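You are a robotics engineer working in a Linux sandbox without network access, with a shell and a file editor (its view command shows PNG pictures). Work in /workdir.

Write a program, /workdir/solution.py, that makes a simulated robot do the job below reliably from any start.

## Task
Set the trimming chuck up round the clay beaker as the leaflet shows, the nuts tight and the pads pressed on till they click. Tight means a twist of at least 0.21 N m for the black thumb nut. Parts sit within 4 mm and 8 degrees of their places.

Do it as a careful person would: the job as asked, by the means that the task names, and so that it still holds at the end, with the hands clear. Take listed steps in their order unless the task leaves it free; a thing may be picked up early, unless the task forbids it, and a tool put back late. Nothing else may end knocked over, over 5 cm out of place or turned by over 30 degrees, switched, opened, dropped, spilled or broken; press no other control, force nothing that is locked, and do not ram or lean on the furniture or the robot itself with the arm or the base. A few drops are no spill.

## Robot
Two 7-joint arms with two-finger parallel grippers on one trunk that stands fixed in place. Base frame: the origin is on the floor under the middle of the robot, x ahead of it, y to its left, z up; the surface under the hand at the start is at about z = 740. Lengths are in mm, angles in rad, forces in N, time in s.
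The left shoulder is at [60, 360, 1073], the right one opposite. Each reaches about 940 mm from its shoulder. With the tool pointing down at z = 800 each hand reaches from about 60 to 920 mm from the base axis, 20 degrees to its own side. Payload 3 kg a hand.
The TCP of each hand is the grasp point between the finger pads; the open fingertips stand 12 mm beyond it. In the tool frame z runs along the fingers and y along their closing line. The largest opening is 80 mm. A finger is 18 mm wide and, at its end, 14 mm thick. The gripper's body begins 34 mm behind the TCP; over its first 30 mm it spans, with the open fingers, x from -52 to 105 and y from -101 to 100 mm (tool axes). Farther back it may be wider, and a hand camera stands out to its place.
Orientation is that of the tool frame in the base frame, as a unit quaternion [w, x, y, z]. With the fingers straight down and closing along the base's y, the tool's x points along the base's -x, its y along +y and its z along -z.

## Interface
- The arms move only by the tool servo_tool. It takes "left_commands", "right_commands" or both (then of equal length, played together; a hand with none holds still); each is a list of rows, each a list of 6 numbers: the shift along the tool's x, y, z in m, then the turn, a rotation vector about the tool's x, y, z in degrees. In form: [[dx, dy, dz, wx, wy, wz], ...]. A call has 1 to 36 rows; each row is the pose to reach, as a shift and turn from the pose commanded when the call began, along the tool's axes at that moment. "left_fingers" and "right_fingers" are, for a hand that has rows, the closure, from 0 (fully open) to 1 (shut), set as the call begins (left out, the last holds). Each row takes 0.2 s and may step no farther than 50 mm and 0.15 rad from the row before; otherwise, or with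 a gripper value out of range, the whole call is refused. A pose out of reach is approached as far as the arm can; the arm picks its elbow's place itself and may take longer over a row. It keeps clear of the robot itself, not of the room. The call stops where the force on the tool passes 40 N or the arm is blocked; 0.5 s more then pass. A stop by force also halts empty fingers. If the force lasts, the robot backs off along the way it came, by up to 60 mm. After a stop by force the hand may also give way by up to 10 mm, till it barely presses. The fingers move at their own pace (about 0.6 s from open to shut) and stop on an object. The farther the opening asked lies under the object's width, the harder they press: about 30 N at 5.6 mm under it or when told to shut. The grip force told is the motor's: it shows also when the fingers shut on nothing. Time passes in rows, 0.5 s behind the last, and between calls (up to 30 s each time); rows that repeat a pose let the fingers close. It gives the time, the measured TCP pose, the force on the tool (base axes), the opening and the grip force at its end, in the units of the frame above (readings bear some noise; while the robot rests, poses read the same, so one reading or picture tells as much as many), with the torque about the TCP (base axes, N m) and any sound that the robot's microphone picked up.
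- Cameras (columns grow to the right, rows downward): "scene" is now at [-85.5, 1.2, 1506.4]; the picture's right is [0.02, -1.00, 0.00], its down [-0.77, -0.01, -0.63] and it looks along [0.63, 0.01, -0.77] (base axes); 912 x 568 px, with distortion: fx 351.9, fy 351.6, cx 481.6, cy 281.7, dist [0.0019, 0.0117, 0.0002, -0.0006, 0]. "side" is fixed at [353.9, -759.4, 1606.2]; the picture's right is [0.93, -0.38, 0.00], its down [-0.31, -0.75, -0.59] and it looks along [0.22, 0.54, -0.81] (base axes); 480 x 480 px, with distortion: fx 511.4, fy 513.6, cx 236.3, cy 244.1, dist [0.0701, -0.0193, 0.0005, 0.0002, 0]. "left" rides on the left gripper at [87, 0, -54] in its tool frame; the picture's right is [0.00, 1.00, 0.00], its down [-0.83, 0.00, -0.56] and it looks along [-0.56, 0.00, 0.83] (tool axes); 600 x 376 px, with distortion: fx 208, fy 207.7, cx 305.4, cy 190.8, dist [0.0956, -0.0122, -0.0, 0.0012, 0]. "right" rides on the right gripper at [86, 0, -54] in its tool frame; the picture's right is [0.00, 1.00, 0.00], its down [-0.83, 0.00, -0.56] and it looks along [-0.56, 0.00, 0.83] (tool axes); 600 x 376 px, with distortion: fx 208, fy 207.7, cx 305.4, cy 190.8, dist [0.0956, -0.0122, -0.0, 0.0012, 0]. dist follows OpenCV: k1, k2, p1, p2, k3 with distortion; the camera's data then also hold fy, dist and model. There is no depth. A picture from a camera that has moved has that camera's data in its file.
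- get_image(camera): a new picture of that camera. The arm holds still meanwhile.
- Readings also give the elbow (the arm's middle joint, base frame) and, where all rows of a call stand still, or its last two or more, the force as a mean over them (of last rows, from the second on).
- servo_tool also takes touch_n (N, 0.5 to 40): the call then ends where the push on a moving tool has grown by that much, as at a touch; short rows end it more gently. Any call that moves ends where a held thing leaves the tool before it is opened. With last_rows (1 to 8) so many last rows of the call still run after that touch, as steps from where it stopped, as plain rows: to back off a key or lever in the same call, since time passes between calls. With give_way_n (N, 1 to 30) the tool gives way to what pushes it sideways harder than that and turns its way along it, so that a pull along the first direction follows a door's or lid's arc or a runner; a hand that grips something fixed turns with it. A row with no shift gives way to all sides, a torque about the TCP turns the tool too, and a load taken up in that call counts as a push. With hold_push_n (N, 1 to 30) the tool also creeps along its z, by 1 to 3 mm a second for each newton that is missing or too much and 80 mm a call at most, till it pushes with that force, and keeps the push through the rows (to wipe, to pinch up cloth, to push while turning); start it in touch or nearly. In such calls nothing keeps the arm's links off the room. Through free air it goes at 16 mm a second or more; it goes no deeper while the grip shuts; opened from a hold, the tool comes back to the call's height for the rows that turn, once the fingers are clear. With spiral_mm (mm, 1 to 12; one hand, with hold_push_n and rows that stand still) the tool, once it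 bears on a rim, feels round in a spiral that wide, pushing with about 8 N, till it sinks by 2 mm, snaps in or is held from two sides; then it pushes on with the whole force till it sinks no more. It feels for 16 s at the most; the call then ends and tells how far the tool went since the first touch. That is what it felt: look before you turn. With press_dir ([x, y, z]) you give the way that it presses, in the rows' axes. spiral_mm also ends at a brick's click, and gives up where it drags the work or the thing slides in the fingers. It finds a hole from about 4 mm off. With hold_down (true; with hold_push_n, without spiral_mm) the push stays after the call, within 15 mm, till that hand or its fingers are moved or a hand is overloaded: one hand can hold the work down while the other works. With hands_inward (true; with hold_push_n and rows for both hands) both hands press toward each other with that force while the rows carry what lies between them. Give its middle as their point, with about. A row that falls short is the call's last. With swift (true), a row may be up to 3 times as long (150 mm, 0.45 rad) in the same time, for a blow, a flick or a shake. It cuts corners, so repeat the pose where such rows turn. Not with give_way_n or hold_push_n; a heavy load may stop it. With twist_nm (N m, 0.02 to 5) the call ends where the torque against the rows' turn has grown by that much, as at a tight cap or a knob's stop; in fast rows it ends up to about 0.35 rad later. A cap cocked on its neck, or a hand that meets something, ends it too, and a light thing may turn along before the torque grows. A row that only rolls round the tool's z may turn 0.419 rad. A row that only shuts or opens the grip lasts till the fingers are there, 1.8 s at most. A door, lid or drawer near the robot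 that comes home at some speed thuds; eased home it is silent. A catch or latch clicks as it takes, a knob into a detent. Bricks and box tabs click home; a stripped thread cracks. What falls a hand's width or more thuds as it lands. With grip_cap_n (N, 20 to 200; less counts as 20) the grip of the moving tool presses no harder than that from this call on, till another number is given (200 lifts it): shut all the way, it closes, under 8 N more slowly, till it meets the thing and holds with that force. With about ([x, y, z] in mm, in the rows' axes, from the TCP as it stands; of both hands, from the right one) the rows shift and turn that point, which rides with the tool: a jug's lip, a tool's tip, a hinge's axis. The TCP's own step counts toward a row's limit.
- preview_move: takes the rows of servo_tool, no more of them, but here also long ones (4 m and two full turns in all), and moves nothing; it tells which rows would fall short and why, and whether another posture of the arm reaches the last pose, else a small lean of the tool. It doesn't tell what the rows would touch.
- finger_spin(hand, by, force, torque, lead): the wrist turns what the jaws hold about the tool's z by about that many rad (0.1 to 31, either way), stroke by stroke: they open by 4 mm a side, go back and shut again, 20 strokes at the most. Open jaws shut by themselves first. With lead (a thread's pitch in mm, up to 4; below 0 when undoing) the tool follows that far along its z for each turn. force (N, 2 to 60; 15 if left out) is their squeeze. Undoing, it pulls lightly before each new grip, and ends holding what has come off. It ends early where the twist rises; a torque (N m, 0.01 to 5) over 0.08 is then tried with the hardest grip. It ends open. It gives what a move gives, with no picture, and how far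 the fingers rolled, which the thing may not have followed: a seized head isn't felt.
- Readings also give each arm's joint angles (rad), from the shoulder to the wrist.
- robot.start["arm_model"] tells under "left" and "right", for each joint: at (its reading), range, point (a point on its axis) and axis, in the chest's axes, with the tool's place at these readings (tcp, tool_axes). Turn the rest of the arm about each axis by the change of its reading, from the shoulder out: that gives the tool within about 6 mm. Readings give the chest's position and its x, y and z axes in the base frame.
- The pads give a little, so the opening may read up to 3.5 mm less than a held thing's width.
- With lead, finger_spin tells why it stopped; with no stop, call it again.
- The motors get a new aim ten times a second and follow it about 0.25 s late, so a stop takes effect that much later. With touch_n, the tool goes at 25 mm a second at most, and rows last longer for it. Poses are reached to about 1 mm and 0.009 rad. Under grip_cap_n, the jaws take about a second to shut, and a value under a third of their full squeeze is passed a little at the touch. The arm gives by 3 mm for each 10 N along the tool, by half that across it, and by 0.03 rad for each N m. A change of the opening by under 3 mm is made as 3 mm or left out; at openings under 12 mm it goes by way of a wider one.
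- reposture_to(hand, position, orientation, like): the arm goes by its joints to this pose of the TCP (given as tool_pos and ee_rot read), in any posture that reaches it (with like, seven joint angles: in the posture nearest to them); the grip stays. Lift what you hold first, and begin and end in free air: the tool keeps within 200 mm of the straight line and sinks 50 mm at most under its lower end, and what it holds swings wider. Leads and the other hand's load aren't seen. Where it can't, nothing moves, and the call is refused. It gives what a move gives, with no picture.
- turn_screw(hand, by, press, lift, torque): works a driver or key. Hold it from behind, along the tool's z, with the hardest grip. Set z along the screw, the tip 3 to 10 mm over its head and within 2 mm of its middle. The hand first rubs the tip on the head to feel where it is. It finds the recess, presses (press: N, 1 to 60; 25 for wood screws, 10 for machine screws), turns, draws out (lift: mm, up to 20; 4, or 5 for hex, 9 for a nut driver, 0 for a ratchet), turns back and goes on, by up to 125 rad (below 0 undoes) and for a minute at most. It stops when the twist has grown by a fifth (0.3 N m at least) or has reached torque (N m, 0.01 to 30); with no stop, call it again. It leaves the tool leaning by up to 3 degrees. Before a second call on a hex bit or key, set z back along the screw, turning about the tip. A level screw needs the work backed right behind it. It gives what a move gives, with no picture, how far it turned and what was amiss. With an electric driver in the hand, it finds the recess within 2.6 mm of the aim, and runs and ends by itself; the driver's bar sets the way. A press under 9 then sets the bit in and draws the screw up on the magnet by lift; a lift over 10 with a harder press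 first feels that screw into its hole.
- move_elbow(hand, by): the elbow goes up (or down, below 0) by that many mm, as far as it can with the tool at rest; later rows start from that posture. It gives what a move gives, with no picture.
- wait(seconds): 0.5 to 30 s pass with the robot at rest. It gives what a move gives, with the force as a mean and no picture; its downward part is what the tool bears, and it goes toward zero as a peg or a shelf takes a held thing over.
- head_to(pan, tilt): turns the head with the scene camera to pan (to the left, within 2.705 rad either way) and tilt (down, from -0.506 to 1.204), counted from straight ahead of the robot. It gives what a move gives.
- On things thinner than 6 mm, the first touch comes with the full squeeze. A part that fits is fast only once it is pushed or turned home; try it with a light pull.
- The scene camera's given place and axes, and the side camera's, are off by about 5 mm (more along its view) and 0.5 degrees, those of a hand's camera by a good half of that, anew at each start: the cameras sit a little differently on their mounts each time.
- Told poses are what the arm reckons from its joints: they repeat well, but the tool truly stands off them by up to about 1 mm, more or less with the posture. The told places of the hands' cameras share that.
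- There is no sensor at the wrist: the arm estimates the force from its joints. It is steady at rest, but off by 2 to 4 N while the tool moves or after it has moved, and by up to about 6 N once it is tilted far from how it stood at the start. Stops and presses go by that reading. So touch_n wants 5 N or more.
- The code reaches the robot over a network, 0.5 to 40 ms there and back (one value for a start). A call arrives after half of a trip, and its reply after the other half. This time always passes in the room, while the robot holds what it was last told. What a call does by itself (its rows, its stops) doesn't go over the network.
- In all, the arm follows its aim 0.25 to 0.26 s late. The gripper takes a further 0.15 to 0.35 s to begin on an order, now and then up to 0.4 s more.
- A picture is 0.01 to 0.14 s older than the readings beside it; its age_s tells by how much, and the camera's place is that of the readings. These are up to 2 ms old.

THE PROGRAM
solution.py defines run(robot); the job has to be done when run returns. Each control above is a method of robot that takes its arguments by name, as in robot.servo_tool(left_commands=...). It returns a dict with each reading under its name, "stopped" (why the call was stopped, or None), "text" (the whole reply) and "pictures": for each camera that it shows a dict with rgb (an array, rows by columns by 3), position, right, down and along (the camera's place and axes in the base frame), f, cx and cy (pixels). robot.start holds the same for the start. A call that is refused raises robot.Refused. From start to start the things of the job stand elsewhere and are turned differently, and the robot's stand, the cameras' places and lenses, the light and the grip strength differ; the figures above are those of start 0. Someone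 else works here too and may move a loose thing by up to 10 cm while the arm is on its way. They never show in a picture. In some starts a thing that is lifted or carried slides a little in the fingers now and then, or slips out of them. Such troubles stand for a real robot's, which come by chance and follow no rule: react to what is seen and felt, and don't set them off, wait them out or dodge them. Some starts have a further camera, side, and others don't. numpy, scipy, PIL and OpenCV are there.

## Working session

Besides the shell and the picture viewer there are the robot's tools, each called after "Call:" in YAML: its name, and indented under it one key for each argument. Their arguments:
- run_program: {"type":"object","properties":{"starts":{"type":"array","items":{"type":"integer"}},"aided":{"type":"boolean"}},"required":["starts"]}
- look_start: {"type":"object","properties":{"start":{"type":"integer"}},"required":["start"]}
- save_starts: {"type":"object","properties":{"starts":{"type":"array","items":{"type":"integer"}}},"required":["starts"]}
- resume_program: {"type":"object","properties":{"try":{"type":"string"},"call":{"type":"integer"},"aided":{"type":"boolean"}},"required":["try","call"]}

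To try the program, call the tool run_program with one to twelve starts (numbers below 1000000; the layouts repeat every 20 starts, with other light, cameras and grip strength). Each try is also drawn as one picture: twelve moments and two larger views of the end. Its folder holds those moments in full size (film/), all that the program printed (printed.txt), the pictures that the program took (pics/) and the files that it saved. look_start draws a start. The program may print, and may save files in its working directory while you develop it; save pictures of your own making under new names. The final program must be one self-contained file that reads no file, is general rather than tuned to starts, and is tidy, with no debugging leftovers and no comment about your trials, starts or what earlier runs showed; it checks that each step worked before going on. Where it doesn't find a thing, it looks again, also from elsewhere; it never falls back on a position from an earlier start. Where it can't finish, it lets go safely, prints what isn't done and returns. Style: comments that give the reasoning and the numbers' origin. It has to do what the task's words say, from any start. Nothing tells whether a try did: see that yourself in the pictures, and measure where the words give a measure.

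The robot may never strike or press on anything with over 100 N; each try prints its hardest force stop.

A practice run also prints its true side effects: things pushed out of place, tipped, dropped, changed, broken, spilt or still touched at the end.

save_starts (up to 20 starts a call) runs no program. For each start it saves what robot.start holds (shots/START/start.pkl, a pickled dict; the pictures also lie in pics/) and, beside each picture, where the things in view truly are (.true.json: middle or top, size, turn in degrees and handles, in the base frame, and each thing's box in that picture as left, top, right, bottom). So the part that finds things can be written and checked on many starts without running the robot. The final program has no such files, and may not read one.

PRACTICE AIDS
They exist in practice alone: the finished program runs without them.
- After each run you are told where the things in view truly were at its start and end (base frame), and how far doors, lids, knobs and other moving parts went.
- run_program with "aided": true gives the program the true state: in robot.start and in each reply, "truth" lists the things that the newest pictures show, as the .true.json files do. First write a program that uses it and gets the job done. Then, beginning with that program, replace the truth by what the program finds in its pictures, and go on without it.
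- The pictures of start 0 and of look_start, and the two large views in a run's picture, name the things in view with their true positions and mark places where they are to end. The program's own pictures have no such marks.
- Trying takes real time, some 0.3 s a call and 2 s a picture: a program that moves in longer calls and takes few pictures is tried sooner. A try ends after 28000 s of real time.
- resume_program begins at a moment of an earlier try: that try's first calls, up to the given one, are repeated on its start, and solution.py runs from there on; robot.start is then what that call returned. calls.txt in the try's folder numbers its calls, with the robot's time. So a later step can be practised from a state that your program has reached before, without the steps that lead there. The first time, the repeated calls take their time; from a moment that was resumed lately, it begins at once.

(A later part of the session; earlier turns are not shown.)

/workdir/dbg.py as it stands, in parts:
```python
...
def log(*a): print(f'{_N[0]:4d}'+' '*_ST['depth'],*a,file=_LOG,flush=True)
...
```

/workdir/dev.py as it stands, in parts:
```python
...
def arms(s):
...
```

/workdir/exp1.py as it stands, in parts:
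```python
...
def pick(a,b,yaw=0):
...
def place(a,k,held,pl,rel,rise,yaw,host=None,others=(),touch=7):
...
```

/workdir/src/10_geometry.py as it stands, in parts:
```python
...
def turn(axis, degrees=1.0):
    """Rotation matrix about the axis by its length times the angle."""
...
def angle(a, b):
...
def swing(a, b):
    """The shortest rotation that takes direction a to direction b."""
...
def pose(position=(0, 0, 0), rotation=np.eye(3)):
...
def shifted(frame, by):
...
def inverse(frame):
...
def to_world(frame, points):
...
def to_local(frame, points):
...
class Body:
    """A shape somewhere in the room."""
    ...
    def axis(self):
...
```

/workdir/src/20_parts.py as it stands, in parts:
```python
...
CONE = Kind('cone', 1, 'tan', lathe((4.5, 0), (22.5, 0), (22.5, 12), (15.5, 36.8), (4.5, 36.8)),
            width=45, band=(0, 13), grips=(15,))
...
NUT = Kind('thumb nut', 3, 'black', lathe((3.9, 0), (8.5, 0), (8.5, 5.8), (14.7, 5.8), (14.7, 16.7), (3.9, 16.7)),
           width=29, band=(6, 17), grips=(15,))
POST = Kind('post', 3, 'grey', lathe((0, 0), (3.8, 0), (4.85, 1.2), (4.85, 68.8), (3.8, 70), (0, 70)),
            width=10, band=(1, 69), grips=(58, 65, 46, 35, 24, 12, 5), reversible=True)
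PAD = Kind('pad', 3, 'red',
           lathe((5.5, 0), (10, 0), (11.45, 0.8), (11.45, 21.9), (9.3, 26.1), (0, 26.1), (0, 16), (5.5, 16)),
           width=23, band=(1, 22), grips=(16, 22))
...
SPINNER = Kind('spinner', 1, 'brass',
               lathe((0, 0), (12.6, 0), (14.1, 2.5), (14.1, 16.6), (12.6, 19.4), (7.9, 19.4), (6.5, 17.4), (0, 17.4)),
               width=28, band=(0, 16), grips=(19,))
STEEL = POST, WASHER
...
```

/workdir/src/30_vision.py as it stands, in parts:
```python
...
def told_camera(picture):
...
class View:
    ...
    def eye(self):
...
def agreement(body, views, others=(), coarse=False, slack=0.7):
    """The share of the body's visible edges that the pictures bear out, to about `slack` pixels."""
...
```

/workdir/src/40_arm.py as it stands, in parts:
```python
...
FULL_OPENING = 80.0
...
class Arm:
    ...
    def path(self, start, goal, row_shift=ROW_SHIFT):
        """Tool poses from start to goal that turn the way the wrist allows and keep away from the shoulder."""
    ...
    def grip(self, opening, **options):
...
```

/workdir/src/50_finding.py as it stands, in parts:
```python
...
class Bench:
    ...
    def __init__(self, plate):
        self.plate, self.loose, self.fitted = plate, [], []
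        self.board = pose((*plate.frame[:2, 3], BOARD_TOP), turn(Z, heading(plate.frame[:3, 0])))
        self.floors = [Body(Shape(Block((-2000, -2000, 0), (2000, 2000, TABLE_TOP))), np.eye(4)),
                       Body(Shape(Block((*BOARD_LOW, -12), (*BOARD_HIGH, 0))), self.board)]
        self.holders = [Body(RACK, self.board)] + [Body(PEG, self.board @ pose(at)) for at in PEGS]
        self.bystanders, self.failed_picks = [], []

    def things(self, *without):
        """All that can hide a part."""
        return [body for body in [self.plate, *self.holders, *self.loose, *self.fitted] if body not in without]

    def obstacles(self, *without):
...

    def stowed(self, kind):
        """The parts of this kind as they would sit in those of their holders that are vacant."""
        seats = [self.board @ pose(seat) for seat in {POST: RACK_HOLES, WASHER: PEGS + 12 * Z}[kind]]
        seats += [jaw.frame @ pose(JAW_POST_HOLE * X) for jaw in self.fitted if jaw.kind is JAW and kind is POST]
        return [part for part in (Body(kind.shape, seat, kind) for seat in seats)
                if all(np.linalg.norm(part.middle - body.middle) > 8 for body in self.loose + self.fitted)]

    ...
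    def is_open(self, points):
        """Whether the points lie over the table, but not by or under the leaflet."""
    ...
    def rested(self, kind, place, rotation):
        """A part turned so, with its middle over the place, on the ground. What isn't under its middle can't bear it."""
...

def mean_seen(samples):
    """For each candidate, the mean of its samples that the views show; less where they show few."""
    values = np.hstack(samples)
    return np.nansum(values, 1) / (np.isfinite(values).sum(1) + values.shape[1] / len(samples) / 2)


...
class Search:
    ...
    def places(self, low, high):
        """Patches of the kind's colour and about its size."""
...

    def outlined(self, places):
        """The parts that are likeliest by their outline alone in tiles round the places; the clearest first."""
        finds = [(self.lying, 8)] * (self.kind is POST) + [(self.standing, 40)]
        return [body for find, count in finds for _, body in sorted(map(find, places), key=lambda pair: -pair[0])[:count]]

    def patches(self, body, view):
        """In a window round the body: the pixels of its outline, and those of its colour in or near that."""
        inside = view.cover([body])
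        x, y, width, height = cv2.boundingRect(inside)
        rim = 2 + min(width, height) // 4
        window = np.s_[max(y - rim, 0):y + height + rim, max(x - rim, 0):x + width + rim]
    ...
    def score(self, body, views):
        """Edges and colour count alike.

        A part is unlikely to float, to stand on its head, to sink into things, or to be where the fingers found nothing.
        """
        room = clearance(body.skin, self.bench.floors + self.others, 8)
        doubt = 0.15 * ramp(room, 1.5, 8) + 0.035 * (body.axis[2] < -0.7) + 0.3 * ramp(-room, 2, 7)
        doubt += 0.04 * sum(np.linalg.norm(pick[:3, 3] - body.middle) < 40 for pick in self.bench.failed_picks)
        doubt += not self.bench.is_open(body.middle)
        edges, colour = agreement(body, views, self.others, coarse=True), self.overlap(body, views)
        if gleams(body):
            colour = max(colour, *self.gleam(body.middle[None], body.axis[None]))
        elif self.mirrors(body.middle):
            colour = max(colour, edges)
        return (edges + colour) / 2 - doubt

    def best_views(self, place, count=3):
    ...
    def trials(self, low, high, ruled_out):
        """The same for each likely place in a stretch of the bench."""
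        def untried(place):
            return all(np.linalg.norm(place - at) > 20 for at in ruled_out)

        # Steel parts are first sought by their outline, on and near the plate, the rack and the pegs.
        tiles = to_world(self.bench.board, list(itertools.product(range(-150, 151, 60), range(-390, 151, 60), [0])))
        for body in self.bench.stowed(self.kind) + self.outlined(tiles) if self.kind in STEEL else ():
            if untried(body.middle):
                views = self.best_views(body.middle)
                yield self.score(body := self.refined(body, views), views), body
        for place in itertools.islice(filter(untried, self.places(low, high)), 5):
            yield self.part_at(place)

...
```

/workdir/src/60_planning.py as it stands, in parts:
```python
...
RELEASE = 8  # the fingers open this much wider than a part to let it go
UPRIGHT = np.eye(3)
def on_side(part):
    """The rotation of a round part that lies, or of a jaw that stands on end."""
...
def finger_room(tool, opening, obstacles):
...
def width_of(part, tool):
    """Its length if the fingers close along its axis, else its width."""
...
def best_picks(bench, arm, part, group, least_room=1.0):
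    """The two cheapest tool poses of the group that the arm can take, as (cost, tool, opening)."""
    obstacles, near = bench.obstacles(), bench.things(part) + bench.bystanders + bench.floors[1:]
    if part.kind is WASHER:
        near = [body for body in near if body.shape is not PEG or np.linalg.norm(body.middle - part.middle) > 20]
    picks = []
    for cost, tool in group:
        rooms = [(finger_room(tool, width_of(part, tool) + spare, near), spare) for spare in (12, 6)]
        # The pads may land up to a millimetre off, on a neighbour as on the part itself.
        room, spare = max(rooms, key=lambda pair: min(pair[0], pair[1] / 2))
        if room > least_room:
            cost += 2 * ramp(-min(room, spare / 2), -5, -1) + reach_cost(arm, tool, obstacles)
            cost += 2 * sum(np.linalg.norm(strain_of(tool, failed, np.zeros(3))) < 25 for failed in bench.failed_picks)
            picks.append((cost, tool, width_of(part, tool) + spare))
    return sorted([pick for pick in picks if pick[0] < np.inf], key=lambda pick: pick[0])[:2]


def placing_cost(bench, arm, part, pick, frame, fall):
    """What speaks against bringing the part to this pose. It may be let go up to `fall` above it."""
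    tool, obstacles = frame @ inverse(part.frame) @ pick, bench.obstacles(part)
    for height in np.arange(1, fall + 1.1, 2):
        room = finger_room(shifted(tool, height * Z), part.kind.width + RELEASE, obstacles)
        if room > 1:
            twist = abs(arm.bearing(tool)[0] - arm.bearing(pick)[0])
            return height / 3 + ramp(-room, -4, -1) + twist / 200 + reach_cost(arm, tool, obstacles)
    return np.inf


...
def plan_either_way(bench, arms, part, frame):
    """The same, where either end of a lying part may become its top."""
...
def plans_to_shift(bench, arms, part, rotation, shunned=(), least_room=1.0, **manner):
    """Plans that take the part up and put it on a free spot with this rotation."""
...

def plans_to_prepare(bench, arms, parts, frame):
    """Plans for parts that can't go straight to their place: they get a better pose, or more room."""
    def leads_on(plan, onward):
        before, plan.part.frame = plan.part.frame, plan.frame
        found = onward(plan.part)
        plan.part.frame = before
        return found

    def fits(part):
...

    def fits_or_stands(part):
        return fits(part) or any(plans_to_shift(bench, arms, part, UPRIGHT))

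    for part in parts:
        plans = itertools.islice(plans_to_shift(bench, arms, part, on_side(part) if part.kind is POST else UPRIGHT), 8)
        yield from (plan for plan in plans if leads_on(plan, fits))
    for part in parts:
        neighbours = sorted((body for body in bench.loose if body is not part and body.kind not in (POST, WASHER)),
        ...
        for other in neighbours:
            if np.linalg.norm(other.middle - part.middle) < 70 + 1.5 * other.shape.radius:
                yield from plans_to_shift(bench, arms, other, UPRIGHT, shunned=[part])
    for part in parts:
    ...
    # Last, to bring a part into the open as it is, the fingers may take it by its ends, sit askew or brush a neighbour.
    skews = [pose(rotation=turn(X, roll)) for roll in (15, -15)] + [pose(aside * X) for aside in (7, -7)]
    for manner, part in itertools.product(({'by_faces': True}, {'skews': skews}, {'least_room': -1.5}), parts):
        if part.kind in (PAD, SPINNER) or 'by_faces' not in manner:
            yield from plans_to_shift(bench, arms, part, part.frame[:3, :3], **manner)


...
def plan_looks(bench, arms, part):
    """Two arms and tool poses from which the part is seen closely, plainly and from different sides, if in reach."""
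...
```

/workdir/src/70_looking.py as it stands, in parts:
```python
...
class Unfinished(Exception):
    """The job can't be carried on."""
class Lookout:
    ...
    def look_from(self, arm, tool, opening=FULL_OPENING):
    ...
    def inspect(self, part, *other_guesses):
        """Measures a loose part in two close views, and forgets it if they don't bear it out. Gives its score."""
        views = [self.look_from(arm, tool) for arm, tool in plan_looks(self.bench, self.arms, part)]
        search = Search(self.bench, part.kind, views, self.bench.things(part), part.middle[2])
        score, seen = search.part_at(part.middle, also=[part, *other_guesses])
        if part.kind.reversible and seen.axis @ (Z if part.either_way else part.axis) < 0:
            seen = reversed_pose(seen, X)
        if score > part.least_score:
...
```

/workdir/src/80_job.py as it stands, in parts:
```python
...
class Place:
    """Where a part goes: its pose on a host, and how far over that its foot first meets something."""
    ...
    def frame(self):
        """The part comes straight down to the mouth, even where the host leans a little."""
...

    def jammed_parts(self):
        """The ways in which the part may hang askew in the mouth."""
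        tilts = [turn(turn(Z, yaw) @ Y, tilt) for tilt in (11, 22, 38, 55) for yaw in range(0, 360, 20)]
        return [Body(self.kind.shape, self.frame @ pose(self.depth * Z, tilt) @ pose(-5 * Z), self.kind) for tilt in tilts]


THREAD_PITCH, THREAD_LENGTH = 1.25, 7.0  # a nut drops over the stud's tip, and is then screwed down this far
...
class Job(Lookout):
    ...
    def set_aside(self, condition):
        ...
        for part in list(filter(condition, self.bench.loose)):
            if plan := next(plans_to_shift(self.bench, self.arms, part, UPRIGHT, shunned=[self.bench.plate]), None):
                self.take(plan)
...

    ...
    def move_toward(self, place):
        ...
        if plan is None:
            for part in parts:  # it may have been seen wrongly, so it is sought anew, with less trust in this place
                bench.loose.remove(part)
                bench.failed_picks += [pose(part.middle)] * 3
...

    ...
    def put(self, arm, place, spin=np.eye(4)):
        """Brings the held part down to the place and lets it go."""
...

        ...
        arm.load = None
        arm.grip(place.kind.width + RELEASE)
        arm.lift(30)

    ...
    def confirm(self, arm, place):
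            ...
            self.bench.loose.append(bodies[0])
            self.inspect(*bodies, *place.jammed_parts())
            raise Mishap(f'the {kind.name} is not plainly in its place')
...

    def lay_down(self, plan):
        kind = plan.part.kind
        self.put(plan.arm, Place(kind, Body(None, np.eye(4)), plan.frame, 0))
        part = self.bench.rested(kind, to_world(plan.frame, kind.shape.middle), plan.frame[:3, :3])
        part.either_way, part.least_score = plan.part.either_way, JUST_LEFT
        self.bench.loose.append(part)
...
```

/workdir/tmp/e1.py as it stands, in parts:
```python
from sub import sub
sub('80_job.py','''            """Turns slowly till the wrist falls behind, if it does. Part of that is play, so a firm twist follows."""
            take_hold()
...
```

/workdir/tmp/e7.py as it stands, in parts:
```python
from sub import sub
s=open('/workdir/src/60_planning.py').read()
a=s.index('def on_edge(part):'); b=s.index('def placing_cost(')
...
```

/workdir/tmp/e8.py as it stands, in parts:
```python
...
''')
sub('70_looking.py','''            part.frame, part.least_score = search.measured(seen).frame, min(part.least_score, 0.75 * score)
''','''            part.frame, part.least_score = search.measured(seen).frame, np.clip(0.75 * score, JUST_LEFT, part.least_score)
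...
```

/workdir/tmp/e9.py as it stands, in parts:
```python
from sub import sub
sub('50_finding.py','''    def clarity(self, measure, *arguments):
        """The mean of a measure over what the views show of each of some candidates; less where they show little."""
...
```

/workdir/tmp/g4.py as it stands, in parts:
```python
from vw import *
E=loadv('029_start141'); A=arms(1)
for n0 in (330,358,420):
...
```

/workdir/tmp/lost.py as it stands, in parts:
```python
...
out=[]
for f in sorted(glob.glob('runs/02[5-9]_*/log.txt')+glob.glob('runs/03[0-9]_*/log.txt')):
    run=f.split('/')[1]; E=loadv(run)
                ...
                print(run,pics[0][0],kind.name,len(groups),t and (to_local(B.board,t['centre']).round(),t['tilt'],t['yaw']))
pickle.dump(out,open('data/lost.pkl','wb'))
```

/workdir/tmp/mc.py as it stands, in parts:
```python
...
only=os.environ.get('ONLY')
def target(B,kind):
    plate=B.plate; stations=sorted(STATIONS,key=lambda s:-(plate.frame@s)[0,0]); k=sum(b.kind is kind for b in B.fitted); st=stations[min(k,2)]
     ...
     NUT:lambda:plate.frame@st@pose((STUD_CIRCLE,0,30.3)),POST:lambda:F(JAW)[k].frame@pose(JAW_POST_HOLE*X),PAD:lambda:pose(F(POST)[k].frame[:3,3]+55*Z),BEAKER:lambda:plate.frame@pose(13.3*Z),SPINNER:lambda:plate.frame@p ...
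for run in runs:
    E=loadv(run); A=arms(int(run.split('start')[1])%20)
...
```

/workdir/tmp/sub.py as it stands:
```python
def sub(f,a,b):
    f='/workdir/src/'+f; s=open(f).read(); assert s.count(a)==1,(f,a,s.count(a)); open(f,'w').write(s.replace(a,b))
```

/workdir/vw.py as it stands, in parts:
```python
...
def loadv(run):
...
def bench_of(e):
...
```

```bash
cd /workdir; cat > tmp/e2.py <<'E'
from sub import sub
# --- planning
sub('60_planning.py','''    picks = []
    for cost, tool in group:
        rooms = [(finger_room(tool, width_of(part, tool) + spare, near), spare) for spare in (12, 6)]
''','''    picks = []
    for cost, tool in group:
        x, y, z = to_local(tool, part.skin).T
        span = np.max(2 * np.abs(y), where=(np.abs(x) < 11) & (z < 12), initial=width_of(part, tool))  # more if askew
        rooms = [(finger_room(tool, span + spare, near), spare) for spare in (12, 6)]
''')
sub('60_planning.py','''            picks.append((cost, tool, width_of(part, tool) + spare))''','''            picks.append((cost, tool, min(span + spare, FULL_OPENING)))''')
sub('60_planning.py','''finger_room(shifted(tool, height * Z), part.kind.width + RELEASE, obstacles)''','''finger_room(shifted(tool, height * Z), width_of(part, pick) + RELEASE, obstacles)''')
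sub('60_planning.py','''def plans_to_prepare(bench, arms, parts, frame):
    """Plans for parts that can't go straight to their place: they get a better pose, or more room."""
    def leads_on(plan, onward):
        before, plan.part.frame = plan.part.frame, plan.frame
''','''def plans_to_stand(bench, arms, part, shunned=()):
    """The same for standing it up. If the hand can't lean that far, a squat part rocks the last bit by itself."""
    for tilt in (0, 12, 24) if part.kind in (CONE, NUT, SPINNER) else (0, 12) if part.kind is PAD else (0,):
        yield from plans_to_shift(bench, arms, part, turn(Y, tilt), shunned)


def outcome(bench, plan):
    """The part as it comes to rest where the plan lets it go."""
    kind, rotation = plan.part.kind, plan.frame[:3, :3]
    rocking = swing(rotation[:, 2], Z) if angle(rotation[:, 2], Z) < 30 else np.eye(3)
    return bench.rested(kind, to_world(plan.frame, kind.shape.middle), rocking @ rotation)


def plans_to_prepare(bench, arms, parts, frame):
    """Plans for parts that can't go straight to their place: they get a better pose, or more room."""
    def leads_on(plan, onward):
        before, plan.part.frame = plan.part.frame, outcome(bench, plan).frame
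''')
sub('60_planning.py','''        return fits(part) or any(plans_to_shift(bench, arms, part, UPRIGHT))

    for part in parts:
        plans = itertools.islice(plans_to_shift(bench, arms, part, on_side(part) if part.kind is POST else UPRIGHT), 8)
        yield from (plan for plan in plans if leads_on(plan, fits))
''','''        return fits(part) or any(plans_to_stand(bench, arms, part))

    for part in parts:
        plans = plans_to_shift(bench, arms, part, on_side(part)) if part.kind is POST else plans_to_stand(bench, arms, part)
        yield from (plan for plan in itertools.islice(plans, 8) if leads_on(plan, fits))
''')
sub('60_planning.py','''                yield from plans_to_shift(bench, arms, other, UPRIGHT, shunned=[part])''','''                yield from plans_to_stand(bench, arms, other, shunned=[part])''')
sub('60_planning.py','''    skews = [pose(rotation=turn(X, roll)) for roll in (15, -15)] + [pose(aside * X) for aside in (7, -7)]
    for manner, part in itertools.product(({'by_faces': True}, {'skews': skews}, {'least_room': -1.5}), parts):
        if part.kind in (PAD, SPINNER) or 'by_faces' not in manner:
            yield from plans_to_shift(bench, arms, part, part.frame[:3, :3], **manner)
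''','''    skews = [pose(7 * X), pose(rotation=turn(X, 15)), pose(rotation=turn(Z, 25))]
    manners = {}, {'skews': skews + [inverse(skew) for skew in skews]}, {'least_room': -1.5}
    for manner, part in itertools.product(manners, parts):
        for by_faces in [False] * bool(manner) + [True] * (part.kind in (POST, PAD, SPINNER)):
            yield from plans_to_shift(bench, arms, part, part.frame[:3, :3], by_faces=by_faces, **manner)
''')
# --- job
sub('80_job.py','''next(plans_to_shift(self.bench, self.arms, part, UPRIGHT, shunned=[self.bench.plate]), None)''','''next(plans_to_stand(self.bench, self.arms, part, shunned=[self.bench.plate]), None)''')
sub('80_job.py','''        arm.grip(place.kind.width + RELEASE)''','''        arm.grip(max(place.kind.width, arm.opening) + RELEASE)''')
sub('80_job.py','''        kind = plan.part.kind
        self.put(plan.arm, Place(kind, Body(None, np.eye(4)), plan.frame, 0))
        part = self.bench.rested(kind, to_world(plan.frame, kind.shape.middle), plan.frame[:3, :3])
''','''        self.put(plan.arm, Place(plan.part.kind, Body(None, np.eye(4)), plan.frame, 0))
        part = outcome(self.bench, plan)
''')
sub('80_job.py','''
    def jammed_parts(self):
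        """The ways in which the part may hang askew in the mouth."""
        tilts = [turn(turn(Z, yaw) @ Y, tilt) for tilt in (11, 22, 38, 55) for yaw in range(0, 360, 20)]
        return [Body(self.kind.shape, self.frame @ pose(self.depth * Z, tilt) @ pose(-5 * Z), self.kind) for tilt in tilts]
''','')
sub('80_job.py','''*place.jammed_parts())''','''*jammed_parts(kind, shifted(place.frame, place.depth * Z)))''')
sub('80_job.py','''            for part in parts:  # it may have been seen wrongly, so it is sought anew, with less trust in this place
''','''            if min(bench.misses_at(part.middle) for part in parts) >= 3:
                raise Unfinished(f'the {kind.name} lies where it can not be gripped')
            for part in parts:  # it may have been seen wrongly, so it is sought anew, with less trust in this place
''')
# --- finding
sub('50_finding.py','''    def stowed(self, kind):''','''    def misses_at(self, place):
        return sum(np.linalg.norm(pick[:3, 3] - place) < 40 for pick in self.failed_picks)

    def stowed(self, kind):''')
sub('50_finding.py','''        doubt += 0.04 * sum(np.linalg.norm(pick[:3, 3] - body.middle) < 40 for pick in self.bench.failed_picks)
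        doubt += not self.bench.is_open(body.middle)
''','''        doubt += 0.04 * self.bench.misses_at(body.middle) + (not self.bench.is_open(body.middle))
''')
sub('50_finding.py','''def mean_seen(samples):''','''def jammed_parts(kind, mouth):
    """The ways in which a part may hang askew in the mouth of its place."""
    tilts = [turn(turn(Z, yaw) @ Y, tilt) for tilt in (10, 19, 28, 40, 55) for yaw in range(0, 360, 15)]
    return [Body(kind.shape, mouth @ pose(rotation=tilt) @ pose(-5 * Z), kind) for tilt in tilts]


def mean_seen(samples):''')
sub('50_finding.py','''    def outlined(self, places):
        """The parts that are likeliest by their outline alone in tiles round the places; the clearest first."""
        finds = [(self.lying, 8)] * (self.kind is POST) + [(self.standing, 40)]
        return [body for find, count in finds for _, body in sorted(map(find, places), key=lambda pair: -pair[0])[:count]]
''','''    def outlined(self, places):
        """The parts that are likeliest by their outline alone in the vacant holders and the tiles round the places."""
        for body in self.bench.stowed(self.kind) if self.kind in STEEL else ():
            if np.linalg.norm((places - body.middle)[:, :2], axis=1).min() < 45:
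                yield body
                views, mouth = self.best_views(body.middle), shifted(body.frame, (20 if self.kind is POST else 7) * Z)
                yield max(jammed_parts(self.kind, mouth), key=lambda part: agreement(part, views, coarse=True, slack=2))
        for find, count in [(self.lying, 8)] * (self.kind is POST) + [(self.standing, 40)]:
            yield from (body for _, body in sorted(map(find, places), key=lambda pair: -pair[0])[:count])
''')
sub('50_finding.py','''        for body in self.bench.stowed(self.kind) + self.outlined(tiles) if self.kind in STEEL else ():''','''        for body in self.outlined(tiles) if self.kind in STEEL else ():''')
# --- looking
sub('70_looking.py','''        views = [self.look_from(arm, tool) for arm, tool in plan_looks(self.bench, self.arms, part)]
''','''        views = [self.look_from(arm, tool) for arm, tool in plan_looks(self.bench, self.arms, part)]
        if not views:  # it is out of reach
            self.bench.loose.remove(part)
            return 0
''')
E
./py tmp/e2.py; grep -n "def agreement" -A28 src/30_vision.py; cat tmp/lt.py
```

```text
215:def agreement(body, views, others=(), coarse=False, slack=0.7):
216-    """The share of the body's visible edges that the pictures bear out, to about `slack` pixels."""
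217-    edges = body.shape.edges(coarse)
218-    marks = [view.edge_marks(body.frame, edges[index], 2 * slack)[2:]
219-             for view in views if len(index := view.visible_edges(body, others, coarse))]
220-    if not marks:
221-        return 0.0
222-    offsets, clarity = (np.concatenate(column) for column in zip(*marks))
223-    return np.sum(clarity * np.exp(-0.5 * (offsets / slack) ** 2)) / (len(offsets) + 5)
224-
225-
226-def calibrate(views, mount, plate):
227-    """The true mount of a hand camera and the plate's pose, from views of the plate and the fingers.
228-
229-    The fingers tie the camera to the tool; the plate, seen from several sides, fixes its turn.
230-    """
231-    told, first = mount, pose((*plate.frame[:2, 3], PLATE_TOP), turn(Z, heading(plate.frame[:3, 0])))
232-    stiffness = linalg.block_diag(springs(3, 0.25), springs((8, 8, 0.07), (0.03, 0.03, 3)))
233-    plate, edges = Body(PLATE, first), PLATE.edges()
234-
235-    def camera_rows(view, points, gain):
236-        rows = -motion_rows(points, gain, view.eye)
237-        return (rows.reshape(-1, 3) @ view.tool[:3, :3]).reshape(-1, 6)
238-
239-    def finger_match(shift):
240-        total = 0
241-        for view in views:
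242-            view.frame = view.tool @ mount
243-            _, _, offsets, clarity = view.edge_marks(view.tool @ pose(-shift), finger_edges(view.opening), 1.5)
from vw import *
C=pickle.load(open('data/lost.pkl','rb')); kinds=sys.argv[1].split(','); only=sys.argv[2:]; last=None
for c in C:
    if c['kind'] not in kinds or not c['truth'] or c['truth']['centre'][2]<700 or only and not any(o in c['run'] for o in only): continue
    if c['run']!=last: E=loadv(last:=c['run'])
    t=c['truth']; kind=KINDS[c['kind']]; p=np.array(t['centre']); g=c['groups'][0]; o=[]; B=bench_of(E[g[-1]]); tr=None
    if not os.environ.get('CLOSE'):
        V=[view_of(E[n]) for n in g]; t0=time.time()
        low, high = B.board[:2, 3] + (-225, -520), B.board[:2, 3] + (200, 560)
        R=[]
        for level in (0,np.inf):
            for sc,b in Search(B,kind,V,B.things(),level).trials(low,high,()):
                R.append((sc,b,np.linalg.norm(b.middle-p),level,len(R)))
                if sc>SURE: break
            if sc>SURE: break
        tr=max((r for r in R if r[2]<20),key=lambda r:r[0],default=None); fa=max((r for r in R if r[2]>=20),key=lambda r:r[0],default=None)
        f=lambda r: f'{r[0]:.2f} d{r[2]:.1f} t{angle(r[1].axis,Z):.0f} #{r[4]}' if r else '-'
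        o+=['ok ' if tr and (not fa or tr[0]>fa[0]) else 'BAD','true',f(tr),'false',f(fa),fa and to_local(B.board,fa[1].middle).round(),f'{time.time()-t0:.0f}s']
    W=[view_of(E[n]) for n in c['close']]; P=[W[i:i+2] for i in range(0,len(W),2)]; P=[w for w in P if all(v.contains(v.project(p),30) for v in w)]
    P.sort(key=lambda w:sum(np.linalg.norm(v.eye-p) for v in w))
    if P:
        at=tr[1].middle if tr else p+(4,-5,0)
        S=Search(B,kind,P[0],B.things(),at[2]); sc,b=S.part_at(at,[tr[1]] if tr else []); b=S.measured(b); d=b.middle-p
        o+=[f'| close {sc:.2f} along {d@b.axis:.1f} side {d@unit(np.cross(b.axis+1e-3*X,Z)):.1f} z {(d-b.axis*(d@b.axis))[2]:.1f} t{angle(b.axis,Z):.0f}']
    print(c['run'][1:3]+c['run'][9:],g[0],to_local(B.board,p).round(),t['tilt'],*o,flush=True)
```

```bash
cd /workdir; sed -i "s/runs\/02\[5-9\]_\*/runs\/029_*/; s/data\/lost.pkl','wb'/data\/lost29.pkl','wb'/" tmp/lost.py; sed -i "s/open('data\/lost.pkl','rb')/open(os.environ.get('LOST','data\/lost29.pkl'),'rb')/" tmp/lt.py; time ./py tmp/lost.py | cut -c5-120; time ./py tmp/lt.py post 143
```

```text
start140 300 jaw 1 (array([-17., 200.,   9.]), 0, 54.0)
start140 360 jaw 1 (array([52., 44., 39.]), 0, 4.0)
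start140 555 thumb nut 1 (array([ -31., -182.,    8.]), 0, 116.0)
start140 601 thumb nut 1 (array([ -31., -181.,    8.]), 0, 116.0)
start140 1218 post 1 (array([  53., -190.,   19.]), 116, -93.0)
start140 1301 post 1 (array([  18., -128.,   35.]), 0, -41.0)
start140 1383 post 1 (array([-156.,   60.,    5.]), 90, 80.0)
start140 1488 pad 1 (array([-116., -119.,   13.]), 0, 119.0)
start141 267 cone 1 (array([-65., 274.,  19.]), 104, 23.0)
start141 482 jaw 1 (array([-40., 247.,   9.]), 0, 43.0)
start142 305 jaw 1 (array([ 2., 74., 44.]), 90, 117.0)
start142 400 jaw 1 (array([-76.,  -8.,  44.]), 90, -109.0)
start142 531 washer 1 (array([   6., -187.,   10.]), 49, -90.0)
start142 667 washer 1 (array([-67.,  55.,  32.]), 180, -60.0)
start142 835 thumb nut 1 None
start142 1503 spinner 1 (array([-145.,  -78.,   10.]), 0, -105.0)
start143 956 post 3 (array([  76., -244.,   49.]), 26, -91.0)
start146 214 cork mat 1 (array([-79., 156.,   6.]), 0, 101.0)
start146 286 cone 1 (array([-98., 227.,  19.]), 0, -77.0)
start146 354 jaw 1 (array([ 22., 183.,   9.]), 0, -131.0)
start146 406 jaw 1 (array([ 67., 282.,   9.]), 0, -168.0)
start146 534 washer 1 (array([  13., -220.,   14.]), 0, -90.0)
start146 662 thumb nut 1 None
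start146 718 thumb nut 1 (array([ 38., -71.,  38.]), 180, 38.0)
start146 852 thumb nut 1 (array([ 23., -43.,  38.]), 180, 140.0)
start146 1555 thumb nut 1 None
start146 1808 post 2 (array([  75., -226.,   27.]), 90, -171.0)
start146 1871 post 1 (array([  75., -226.,   27.]), 90, -171.0)
start146 1914 post 1 (array([  75., -226.,   27.]), 90, -171.0)
start146 2130 pad 1 None
start146 2254 pad 3 None
start147 242 cone 1 (array([ 25., 267.,  19.]), 0, 113.0)
start147 540 thumb nut 1 None
start147 1172 post 1 (array([ 76., -79.,  35.]), 90, 168.0)
start147 1306 pad 1 None
start147 1335 pad 1 None
start147 1365 pad 1 None
start147 1394 pad 2 None
start147 1446 pad 3 None
start149 276 cone 1 (array([ 22., 298.,  19.]), 0, -178.0)
start149 811 thumb nut 1 None
start149 1056 pad 1 None
start150 246 cone 1 (array([ 28., 139.,  19.]), 104, -61.0)
start150 521 jaw 1 (array([-67.,   7.,  39.]), 0, -87.0)
start150 618 washer 1 (array([  -7., -161.,    2.]), 0, -85.0)
start150 957 thumb nut 1 None
start150 1178 thumb nut 1 None
start150 1406 post 1 (array([  43., -153.,    5.]), 90, -154.0)
start152 320 jaw 1 (array([ 10., 163.,   9.]), 0, 179.0)
start152 443 washer 1 (array([-26., -21.,  48.]), 26, -92.0)
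start152 977 post 1 (array([  11., -248.,    5.]), 90, -83.0)
start156 624 thumb nut 1 None
start156 1150 post 1 (array([  16., -140.,    5.]), 90, 70.0)
start156 1583 post 1 (array([-137.,    6.,    5.]), 90, 15.0)
start156 1666 post 1 (array([-137.,    6.,    5.]), 90, 15.0)
start156 1738 post 4 (array([-137.,    6.,    5.]), 90, 15.0)
start156 1877 post 2 (array([-137.,    6.,    5.]), 90, 15.0)
start156 1949 post 4 (array([-137.,    6.,    5.]), 90, 15.0)
start156 2088 post 4 (array([-137.,    6.,    5.]), 90, 15.0)
start157 230 cone 1 (array([-51., 445.,   7.]), 0, 136.0)
start157 325 jaw 1 (array([63.,  0., 63.]), 39, -5.0)
start157 1054 post 1 (array([35., 88., 35.]), 90, -63.0)
start157 1128 post 1 (array([ 138., -129.,    5.]), 90, 1.0)
start157 1264 post 1 (array([ 138., -129.,    5.]), 90, 1.0)
start157 1295 post 4 (array([ 138., -129.,    5.]), 90, 1.0)
start157 1398 post 1 (array([ 138., -129.,    5.]), 90, 1.0)
start157 1450 post 4 (array([ 138., -129.,    5.]), 90, 1.0)
start157 1604 post 4 (array([ 138., -129.,    5.]), 90, 1.0)
start157 1708 post 4 (array([ 138., -129.,    5.]), 90, 1.0)
start158 222 cork mat 1 (array([-167.,  -28.,    6.]), 0, -86.0)
start158 331 jaw 1 (array([ 30., 158.,   9.]), 0, 167.0)
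start158 500 washer 1 (array([  15., -170.,   14.]), 0, -88.0)
start158 1342 beaker 1 (array([-27., 165.,  44.]), 0, 156.0)
start158 1418 spinner 1 (array([-113.,   82.,   10.]), 0, 51.0)
29143 956 [  76. -244.   49.] 26 ok  true 0.68 d2.8 t26 #1 false - None 1s | close 0.62 along -0.5 side -0.4 z 0.2 t25
real	0m2.843s
user	0m1.142s
sys	0m0.753s

real	0m3.462s
user	0m3.169s
sys	0m0.227s
```

```bash
cd /workdir; cat > tmp/g5.py <<'E'
from vw import *
src=open('tmp/mc.py').read(); exec(src[src.index('def target'):src.index('for run in runs')])
for run,n0,kind in (('029_start141',296,CONE),('029_start141',417,CONE),('029_start147',1329,PAD),('029_start156',1732,POST),('029_start157',1289,POST)):
    E=loadv(run); n=min(k for k in E if k>=n0); B=bench_of(E[n]); A=arms(int(run[-3:])%20); t0=time.time()
    part=[b for b in B.loose if b.kind is kind][0]; fr=target(B,kind); print(run,n,to_local(B.board,part.middle).round(),part.axis)
    for step in range(6):
        if plan_either_way(B,A,part,fr): print('   fits'); break
        p=next(plans_to_prepare(B,A,[part],fr),None)
        if not p: print('   NONE'); break
        print('  ',p.arm.side,p.part.kind.name,f'open {p.opening:.0f} lean {angle(p.pick[:3,2],-Z):.0f}',to_local(p.pick,p.part.middle).round(),(p.part.axis@p.pick[:3,:3]).round(2),p.frame[:3,3].round(),angle(p.frame[:3,2],Z).round(),f'{time.time()-t0:.0f}s')
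        p.part.frame=outcome(B,p).frame
E
./py tmp/g5.py
```

```text
029_start141 296 [-65. 274.  19.] [ 0.37 -0.89 -0.25]
   left cone open 57 lean 34 [-3.  0. -1.] [-0.94  0.   -0.34] [620.  32. 791.] 24.0 12s
   fits
029_start141 417 [-145.  159.   19.] [ 0.37 -0.9  -0.23]
   left cone open 57 lean 43 [-1. -0. -1.] [-0.87  0.   -0.5 ] [573. 192. 761.] 24.0 13s
   fits
029_start147 1330 [  54. -204.   12.] [ 0.75 -0.66  0.03]
   NONE
029_start156 1733 [-137.    4.    5.] [-0.28  0.96 -0.  ]
   right post open 20 lean 33 [19. 13. 27.] [0.78 0.37 0.5 ] [396.  68. 761.] 90.0 8s
   fits
029_start157 1290 [ 137. -129.    5.] [-0.03  1.   -0.  ]
   right post open 76 lean 10 [2. 0. 9.] [-0. -1. -0.] [569. 210. 757.] 90.0 19s
   fits
```

```bash
cd /workdir; cat > tmp/e3.py <<'E'
from sub import sub
sub('60_planning.py','''    skews = [pose(7 * X), pose(rotation=turn(X, 15)), pose(rotation=turn(Z, 25))]
    manners = {}, {'skews': skews + [inverse(skew) for skew in skews]}, {'least_room': -1.5}
    for manner, part in itertools.product(manners, parts):
''','''    aside = [pose(shift * X) for shift in (7, -7)] + [pose(rotation=turn(X, roll)) for roll in (15, -15)]
    askew = [pose(rotation=turn(Z, yaw)) for yaw in (20, -20, 40, -40)]
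    for manner, part in itertools.product(({}, {'skews': aside}, {'skews': askew}, {'least_room': -1.5}), parts):
''')
E
./py tmp/e3.py; ./py tmp/g5.py | tail -9; (./py tmp/mc.py cone,pad,spinner,beaker,thumb_nut,washer,jaw,post,cork_mat 10 029_start146 029_start149 029_start152 029_start158 > tmp/mc.out 2>&1 &) 
```

```text
   right pad open 39 lean 2 [-0. -0.  2.] [ 0.77  0.64 -0.  ] [ 580. -225.  763.] 88.0 3s
   right pad open 35 lean 38 [-2.  0.  7.] [ 0.77  0.   -0.64] [ 571. -235.  752.] 0.0 5s
   fits
029_start156 1733 [-137.    4.    5.] [-0.28  0.96 -0.  ]
   left post open 76 lean 0 [-7.  0.  8.] [-0. -1. -0.] [411.  78. 757.] 90.0 8s
   fits
029_start157 1290 [ 137. -129.    5.] [-0.03  1.   -0.  ]
   right post open 76 lean 10 [2. 0. 9.] [-0. -1. -0.] [569. 210. 757.] 90.0 21s
   fits
```

```bash
cd /workdir; f() { awk -v a=$2 -v b=$3 '{n=substr($0,1,4)+0} n>=a && n<=b' runs/029_start$1/log.txt | cut -c1-190; }; f 156 615 700 | grep -v " \. servo\| \. move_\|\. pic\| chuck \| hold "; echo ...; f 156 825 875 | grep -v "\. pic"
```

```text
 616  > put right thumb nut@[520.3   5.3 810.8] 
 618   INJECT thumb nut d206 [ 499.6 -303.7  889. ]
 620   . wait r 0 t992 [ 510.3 -150.4  888.3] F [-0.1  0.3  2.5] Tz-0.28 w37.2 y31.03 {'seconds': 1.0} 
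 621   !! Slipped('injected thumb nut')
 621  !! Slipped('injected thumb nut')
 621 > take_stock
 646  > inspect thumb nut[ 470.7 -190.5  759.5] t179
 656   = 0.66 thumb nut[ 470.7 -190.4  759. ] t179
 656 > move_toward thumb nut@[519.7   7.4 810.4]
 656  > take right thumb nut at [ 517.6 -250.5  760.3] cost 1.9 lean 5 b 5 open 35 to [519.7   7.4 810.4]
 661   last look 0.66 thumb nut[ 517.5 -250.8  760.3] t0
 666  > put right thumb nut@[519.7   7.4 810.4] 
 678  > confirm right thumb nut@[520.6   5.8 810.7]
 680   = thumb nut[519.6   5.2 819. ] t1 0.72@811 0.54@812 0.22@818 0.25@822
 680  = thumb nut[519.6   5.2 819. ] t1
 680 > tighten thumb nut[519.6   5.2 819. ] t1 thumb nut@[519.4   5.  811.1]
...
 825  . servo l 2 t1329 [517.8   7.  821.6] F [-0.9  0.   0.9] Tz0.45 w27.2 y-22.84  
 826  . servo l 2 t1330 [517.8   7.  821.6] F [-0.8  1.3  1.6] Tz0.57 w27.2 y-25.65  
 827  . servo l 2 t1331 [517.8   7.  821.6] F [-1.3 -0.1  1.2] Tz0.25 w27.6 y-28.96  
 828  . servo l 2 t1332 [517.9   7.1 821.6] F [-0.9  1.6  5.2] Tz0.30 w27.8 y-32.16  
 829  . servo l 2 t1333 [517.9   7.1 821.6] F [-2.   1.   2.9] Tz0.14 w28.4 y-35.17  
 830  . servo l 1 t1334 [517.9   7.1 821.6] F [-1.6  0.7  2.2] Tz-0.08 w39.4 y-35.75 {'left_fingers': 0.51} 
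 831  . servo l 5 t1336 [517.3   6.5 822.5] F [-0.5  0.9  1.3] Tz-0.12 w39.4 y-2.52  
 832  . servo l 6 t1338 [517.2   6.6 852.7] F [-0.4  1.   1.8] Tz-0.18 w39.4 y-2.75  
 833  . servo l 2 t1339 [517.1   6.6 852.7] F [-0.5  1.   1.8] Tz-0.17 w60.4 y-2.75 {'left_fingers': 0.25} 
 834  chuck plate [-0.9 -0.6 -0.  -0.1 -0.1 -1. ] a0.56
 834  = True 0.74@803 0.65@804 0.22@810
 834 strokes --S---------SS nut z 803.0
 834 > move_toward thumb nut@[ 515.9 -156.4  811. ]
 834  > take left pad at [ 452.9 -243.4  765. ] cost 1.0 lean 0 b 0 open 35 to [541.4 123.4 752. ]
 835   . servo l 1 t1348 [516.4   7.1 871.5] F [-1.7  1.5  2.4] Tz0.00 w60.4 y-2.75  
 836   . servo l 7 t1350 [ 454.2 -243.7  871.8] F [-1.4 -0.2  0. ] Tz0.05 w35.4 y14.93 {'left_fingers': 0.56} 
 837   . servo l 6 t1351 [ 452.2 -244.6  801.9] F [-0.5  0.5  1.6] Tz0.04 w35.4 y14.82  
 838   . servo l 2 t1352 [ 452.5 -244.4  802.2] F [-0.4  0.5  1.7] Tz0.04 w35.4 y14.82  
 839   last look 0.75 pad[ 452.4 -241.4  765. ] t0
 840   . servo l 2 t1353 [ 452.2 -241.8  796.4] F [-0.6  2.8  0.8] Tz0.00 w35.4 y14.25  
 841   . servo l 6 t1355 [ 452.7 -241.3  767.7] F [-1.4  1.   1. ] Tz0.07 w35.4 y14.82 {'touch_n': 9} 
 842   . servo l 2 t1356 [ 452.7 -241.3  767.9] F [-1.4  0.4  0.1] Tz0.05 w35.4 y14.82  
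 843   . servo l 1 t1357 [ 452.8 -241.8  769.3] F [-1.5 -0.2  3.4] Tz-0.03 w20.0 y14.82 {'grip_cap_n': 200, 'left_fingers': 1.0} 
 844   . servo l 5 t1358 [ 452.8 -241.3  794.2] F [-3.2  0.7  0.7] Tz-0.13 w19.8 y14.82  
 844  > lay_down left pad at [ 452.4 -241.4  765. ] cost 1.0 lean 0 b 0 open 35 to [541.4 123.4 752. ]
 844   > put left pad@[541.4 123.4 752. ] 
 845    . servo l 4 t1360 [ 452.  -240.5  885.4] F [-2.3  0.9  1.7] Tz-0.12 w19.8 y14.82  
 846    . servo l 10 t1362 [542.3 122.4 885.9] F [-0.9 -0.9  2.1] Tz-0.03 w19.6 y-60.00  
 847    . servo l 9 t1365 [542.2 123.1 804.2] F [-2.4  2.5  6.1] Tz0.01 w19.6 y-60.26  ['stopped in row 9 (left hand): the force on the tool passed its limit at 44 N (the readings are from a
 847    !! Mishap('stopped in row 9 (left hand): the force on the tool passed its limit at 44 N (the readings are from after the stop); the commanded pose is now the measured one')
 847   !! Mishap('stopped in row 9 (left hand): the force on the tool passed its limit at 44 N (the readings are from after the stop); the commanded pose is now the measured one')
 847  !! Mishap('stopped in row 9 (left hand): the force on the tool passed its limit at 44 N (the readings are from after the stop); the commanded pose is now the measured one')
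 848 . servo l 4 t1366 [542.3 123.3 823.6] F [-0.4  0.9  1.3] Tz-0.29 w19.6 y-60.11  
 848 > lay_down left pad at [542.1 123.5 819.3] cost 0.5 lean 1 b 0 open 19.6 to [541.4 123.4 752. ]
 848  > put left pad@[541.4 123.4 752. ] 
 849   . servo l 1 t1367 [542.4 122.9 816.1] F [0.5 0.8 3.7] Tz-0.02 w19.6 y-60.10  
 850   . servo l 3 t1368 [545.2 120.2 803.3] F [-1.5 -1.2  6.7] Tz0.07 w19.6 y-60.53  ['stopped in row 3 (left hand): the force on the tool passed its limit at 42 N (the readings are from af
 850   !! Mishap('stopped in row 3 (left hand): the force on the tool passed its limit at 42 N (the readings are from after the stop); the commanded pose is now the measured one')
 850  !! Mishap('stopped in row 3 (left hand): the force on the tool passed its limit at 42 N (the readings are from after the stop); the commanded pose is now the measured one')
 851 . servo l 4 t1370 [544.8 121.7 822.7] F [-0.4  0.7  0.2] Tz-0.21 w19.6 y-60.43  
 851 > lay_down left pad at [544.5 121.8 818.4] cost 0.5 lean 2 b 0 open 19.6 to [541.4 123.4 752. ]
 851  > put left pad@[541.4 123.4 752. ] 
 852   . servo l 1 t1370 [541.5 122.4 815.9] F [-1.6  0.5 -0.1] Tz0.05 w19.6 y-60.00  
 853   . servo l 3 t1372 [545.  121.8 803.1] F [-1.4  1.1  1.9] Tz0.02 w19.6 y-60.58  ['stopped in row 3 (left hand): the force on the tool passed its limit at 43 N (the readings are from af
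 853   !! Mishap('stopped in row 3 (left hand): the force on the tool passed its limit at 43 N (the readings are from after the stop); the commanded pose is now the measured one')
 853  !! Mishap('stopped in row 3 (left hand): the force on the tool passed its limit at 43 N (the readings are from after the stop); the commanded pose is now the measured one')
 854 . servo l 4 t1373 [544.6 121.7 823.6] F [-1.8  0.9  1.7] Tz-0.15 w19.6 y-60.52  
 854 > lay_down left pad at [544.3 121.8 819.3] cost 0.5 lean 2 b 0 open 19.6 to [541.4 123.4 752. ]
 854  > put left pad@[541.4 123.4 752. ] 
 854   INJECT pad d120 [544.6 121.7 823.6]
 855   . servo l 1 t1374 [541.1 123.2 815.1] F [-1.8  0.5  3. ] Tz-0.06 w30.6 y-60.10 {'left_fingers': 0.61} 
 856   . wait r 0 t1376 [ 380.1 -579.9 1049.5] F [ 1.3  0.4 -0.1] Tz-0.18 w54.2 y-0.23 {'seconds': 1.0} 
 857   . servo l 1 t1377 [541.1 123.2 815.1] F [-1.9  0.5  3. ] Tz-0.05 w0.0 y-60.10 {'left_fingers': 1.0} 
 858   . servo l 1 t1378 [541.2 123.2 815.1] F [-1.8  0.4  3.2] Tz-0.06 w31.0 y-60.10 {'left_fingers': 0.61} 
 859   . servo l 6 t1380 [541.1 123.1 845. ] F [-2.   2.4  1.2] Tz-0.15 w31.0 y-60.10  
 859  > inspect pad[541.4 123.4 765. ] t0
 860   . servo l 2 t1382 [541.8 123.8 825.7] F [-1.3  0.8  0.3] Tz0.02 w79.6 y-60.00 {'left_fingers': 0.0} 
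 861   . servo l 2 t1382 [541.8 123.7 825.8] F [-1.4  0.6  0.1] Tz0.01 w79.6 y-60.00  
 863   . servo l 2 t1384 [541.5 123.4 855.6] F [-1.3  1.2  0.3] Tz0.02 w79.8 y-60.00  
 864   . servo l 12 t1386 [541.2 123.  855.9] F [-0.5  1.7 -0.3] Tz0.06 w79.8 y-149.98 {'left_fingers': 0.0} 
 865   . servo l 3 t1388 [541.7 123.2 825.6] F [-2.   1.3  2.1] Tz0.01 w79.8 y-149.73  
 866   . servo l 2 t1388 [541.6 123.4 825.7] F [-2.   1.3  2. ] Tz0.01 w79.8 y-149.73  
 867   = 0.79 pad[513.3 155.6 762.5] t87
 867 > take_stock
 867 > move_toward thumb nut@[ 515.9 -156.4  811. ]
 867  > take left thumb nut at [ 470.7 -190.4  759. ] cost 1.0 lean 50 b 130 open 35 to [619.9  10.5 797.5]
 868   . servo l 3 t1395 [541.3 123.9 882.2] F [-0.7  1.1  0.6] Tz0.02 w79.8 y-149.73  
 869   . servo l 9 t1398 [ 469.8 -190.6  883.2] F [-1.8  0.7  0.7] Tz-0.09 w35.6 y-152.00 {'left_fingers': 0.56} 
 870   . servo l 8 t1400 [ 471.9 -191.1  791.5] F [-1.6  1.3 -0.2] Tz-0.12 w35.6 y-151.92  
 871   . servo l 2 t1401 [ 471.7 -191.   791.5] F [-2.3  1.3 -0.5] Tz-0.13 w35.6 y-151.91  
 872   last look 0.48 thumb nut[ 470.5 -190.9  759. ] t179
 873   . servo l 2 t1402 [ 470.1 -190.7  785.6] F [-1.6  0.9  1.6] Tz-0.01 w35.6 y-151.87  
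 874   . servo l 4 t1403 [ 470.9 -191.7  768.6] F [-0.3  0.4  2. ] Tz0.11 w35.6 y-151.88 {'touch_n': 9} 
 875   . servo l 2 t1404 [ 470.2 -190.7  768.5] F [-0.7  0.7 -0.9] Tz-0.02 w35.6 y-151.84  
```

```bash
cd /workdir; cat > tmp/wk.py <<'E'
from vw import *
for d in sorted(glob.glob('runs/02[5-9]_*')+glob.glob('runs/015_*')):
    run=d.split('/')[1]; E=loadv(run); last={}; out=[]
    L=open(d+'/log.txt').read() if os.path.exists(d+'/log.txt') else ''
    held=set()
    for n,e in E.items():
        if e['load']: held.add(e['load'][0])
        tool=(told_camera(e['pic'])@inverse(e['told']))[:3,3]
        for t in e['truth'] or []:
            k=[k for k in ('cork mat','cone','beaker','spinner') if k in t['name']]
            if not k or 'centre' not in t: continue
            k=k[0]; p=np.array(t['centre'])
            if k in last and k not in held and np.linalg.norm(p-last[k][1])>15 and f'INJECT {k}' not in L: out.append(f'{k} n{last[k][0]}-{n} by {np.linalg.norm(p-last[k][1]):.0f} tool rel {(tool-last[k][1]).round()}')
            last[k]=n,p
    if out: print(run,out,flush=True)
E
./py tmp/wk.py; cat tmp/mc.out
```

```text
015_start6 ['cork mat n196-206 by 57 tool rel [ 28. -89. 194.]']
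025_start101 ['cone n70-75 by 80 tool rel [-0. -0. 76.]']
026_start102 ['spinner n1334-1349 by 172 tool rel [35. 82. 62.]']
027_start118 ['beaker n42-45 by 53 tool rel [ -1.   1. 101.]']
028_start129 ['cork mat n240-252 by 246 tool rel [ 186. -159.  168.]']
029_start147 ['cone n221-228 by 93 tool rel [-1. -1. 42.]']
029_start152 ['beaker n42-45 by 67 tool rel [ 19. -34. 101.]']
029_start156 ['beaker n62-66 by 92 tool rel [ -60. -130.   41.]', 'beaker n839-862 by 28 tool rel [45. 32. 30.]']
```

```bash
cd /workdir; grep -n "class Body" -A32 src/10_geometry.py; grep -n "failed_picks" src/*.py; cat tmp/mc.out
```

```text
233:class Body:
234-    """A shape somewhere in the room."""
235-
236-    def __init__(self, shape, frame, kind=None):
237-        self.shape, self.frame, self.kind = shape, frame, kind
238-        self.least_score = 0.42  # what pictures must give for it to count as still there
239-        self.either_way = kind and kind.reversible  # whether either end may become its top
240-
241-    @property
242-    def middle(self):
243-        return to_world(self.frame, self.shape.middle)
244-
245-    @property
246-    def axis(self):
247-        return self.frame[:3, 2]
248-
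249-    @property
250-    def skin(self):
251-        return to_world(self.frame, self.shape.edges(coarse=True)[:, :3])
252-
253-    @property
254-    def top(self):
255-        """The middle of its upper face, if it stands upright."""
256-        return to_world(self.frame, self.shape.high[2] * Z)
257-
258-    def distance(self, points, within=np.inf):
259-        """Signed distance of the points; those clearly farther off than `within` get that value."""
260-        local = to_local(self.frame, points)
261-        near = ((local > self.shape.low - within) & (local < self.shape.high + within)).all(-1)
262-        result = np.full(local.shape[:-1], float(within))
263-        if near.any():
264-            result[near] = np.minimum(self.shape.distance(local[near]), within)
265-        return result
src/50_finding.py:91:        self.bystanders, self.failed_picks = [], []
src/50_finding.py:104:        return sum(np.linalg.norm(pick[:3, 3] - place) < 40 for pick in self.failed_picks)
src/60_planning.py:93:            cost += 2 * sum(np.linalg.norm(strain_of(tool, failed, np.zeros(3))) < 25 for failed in bench.failed_picks)
src/80_job.py:149:                bench.failed_picks += [pose(part.middle)] * 3
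src/80_job.py:162:            self.bench.failed_picks.append(plan.pick)
```

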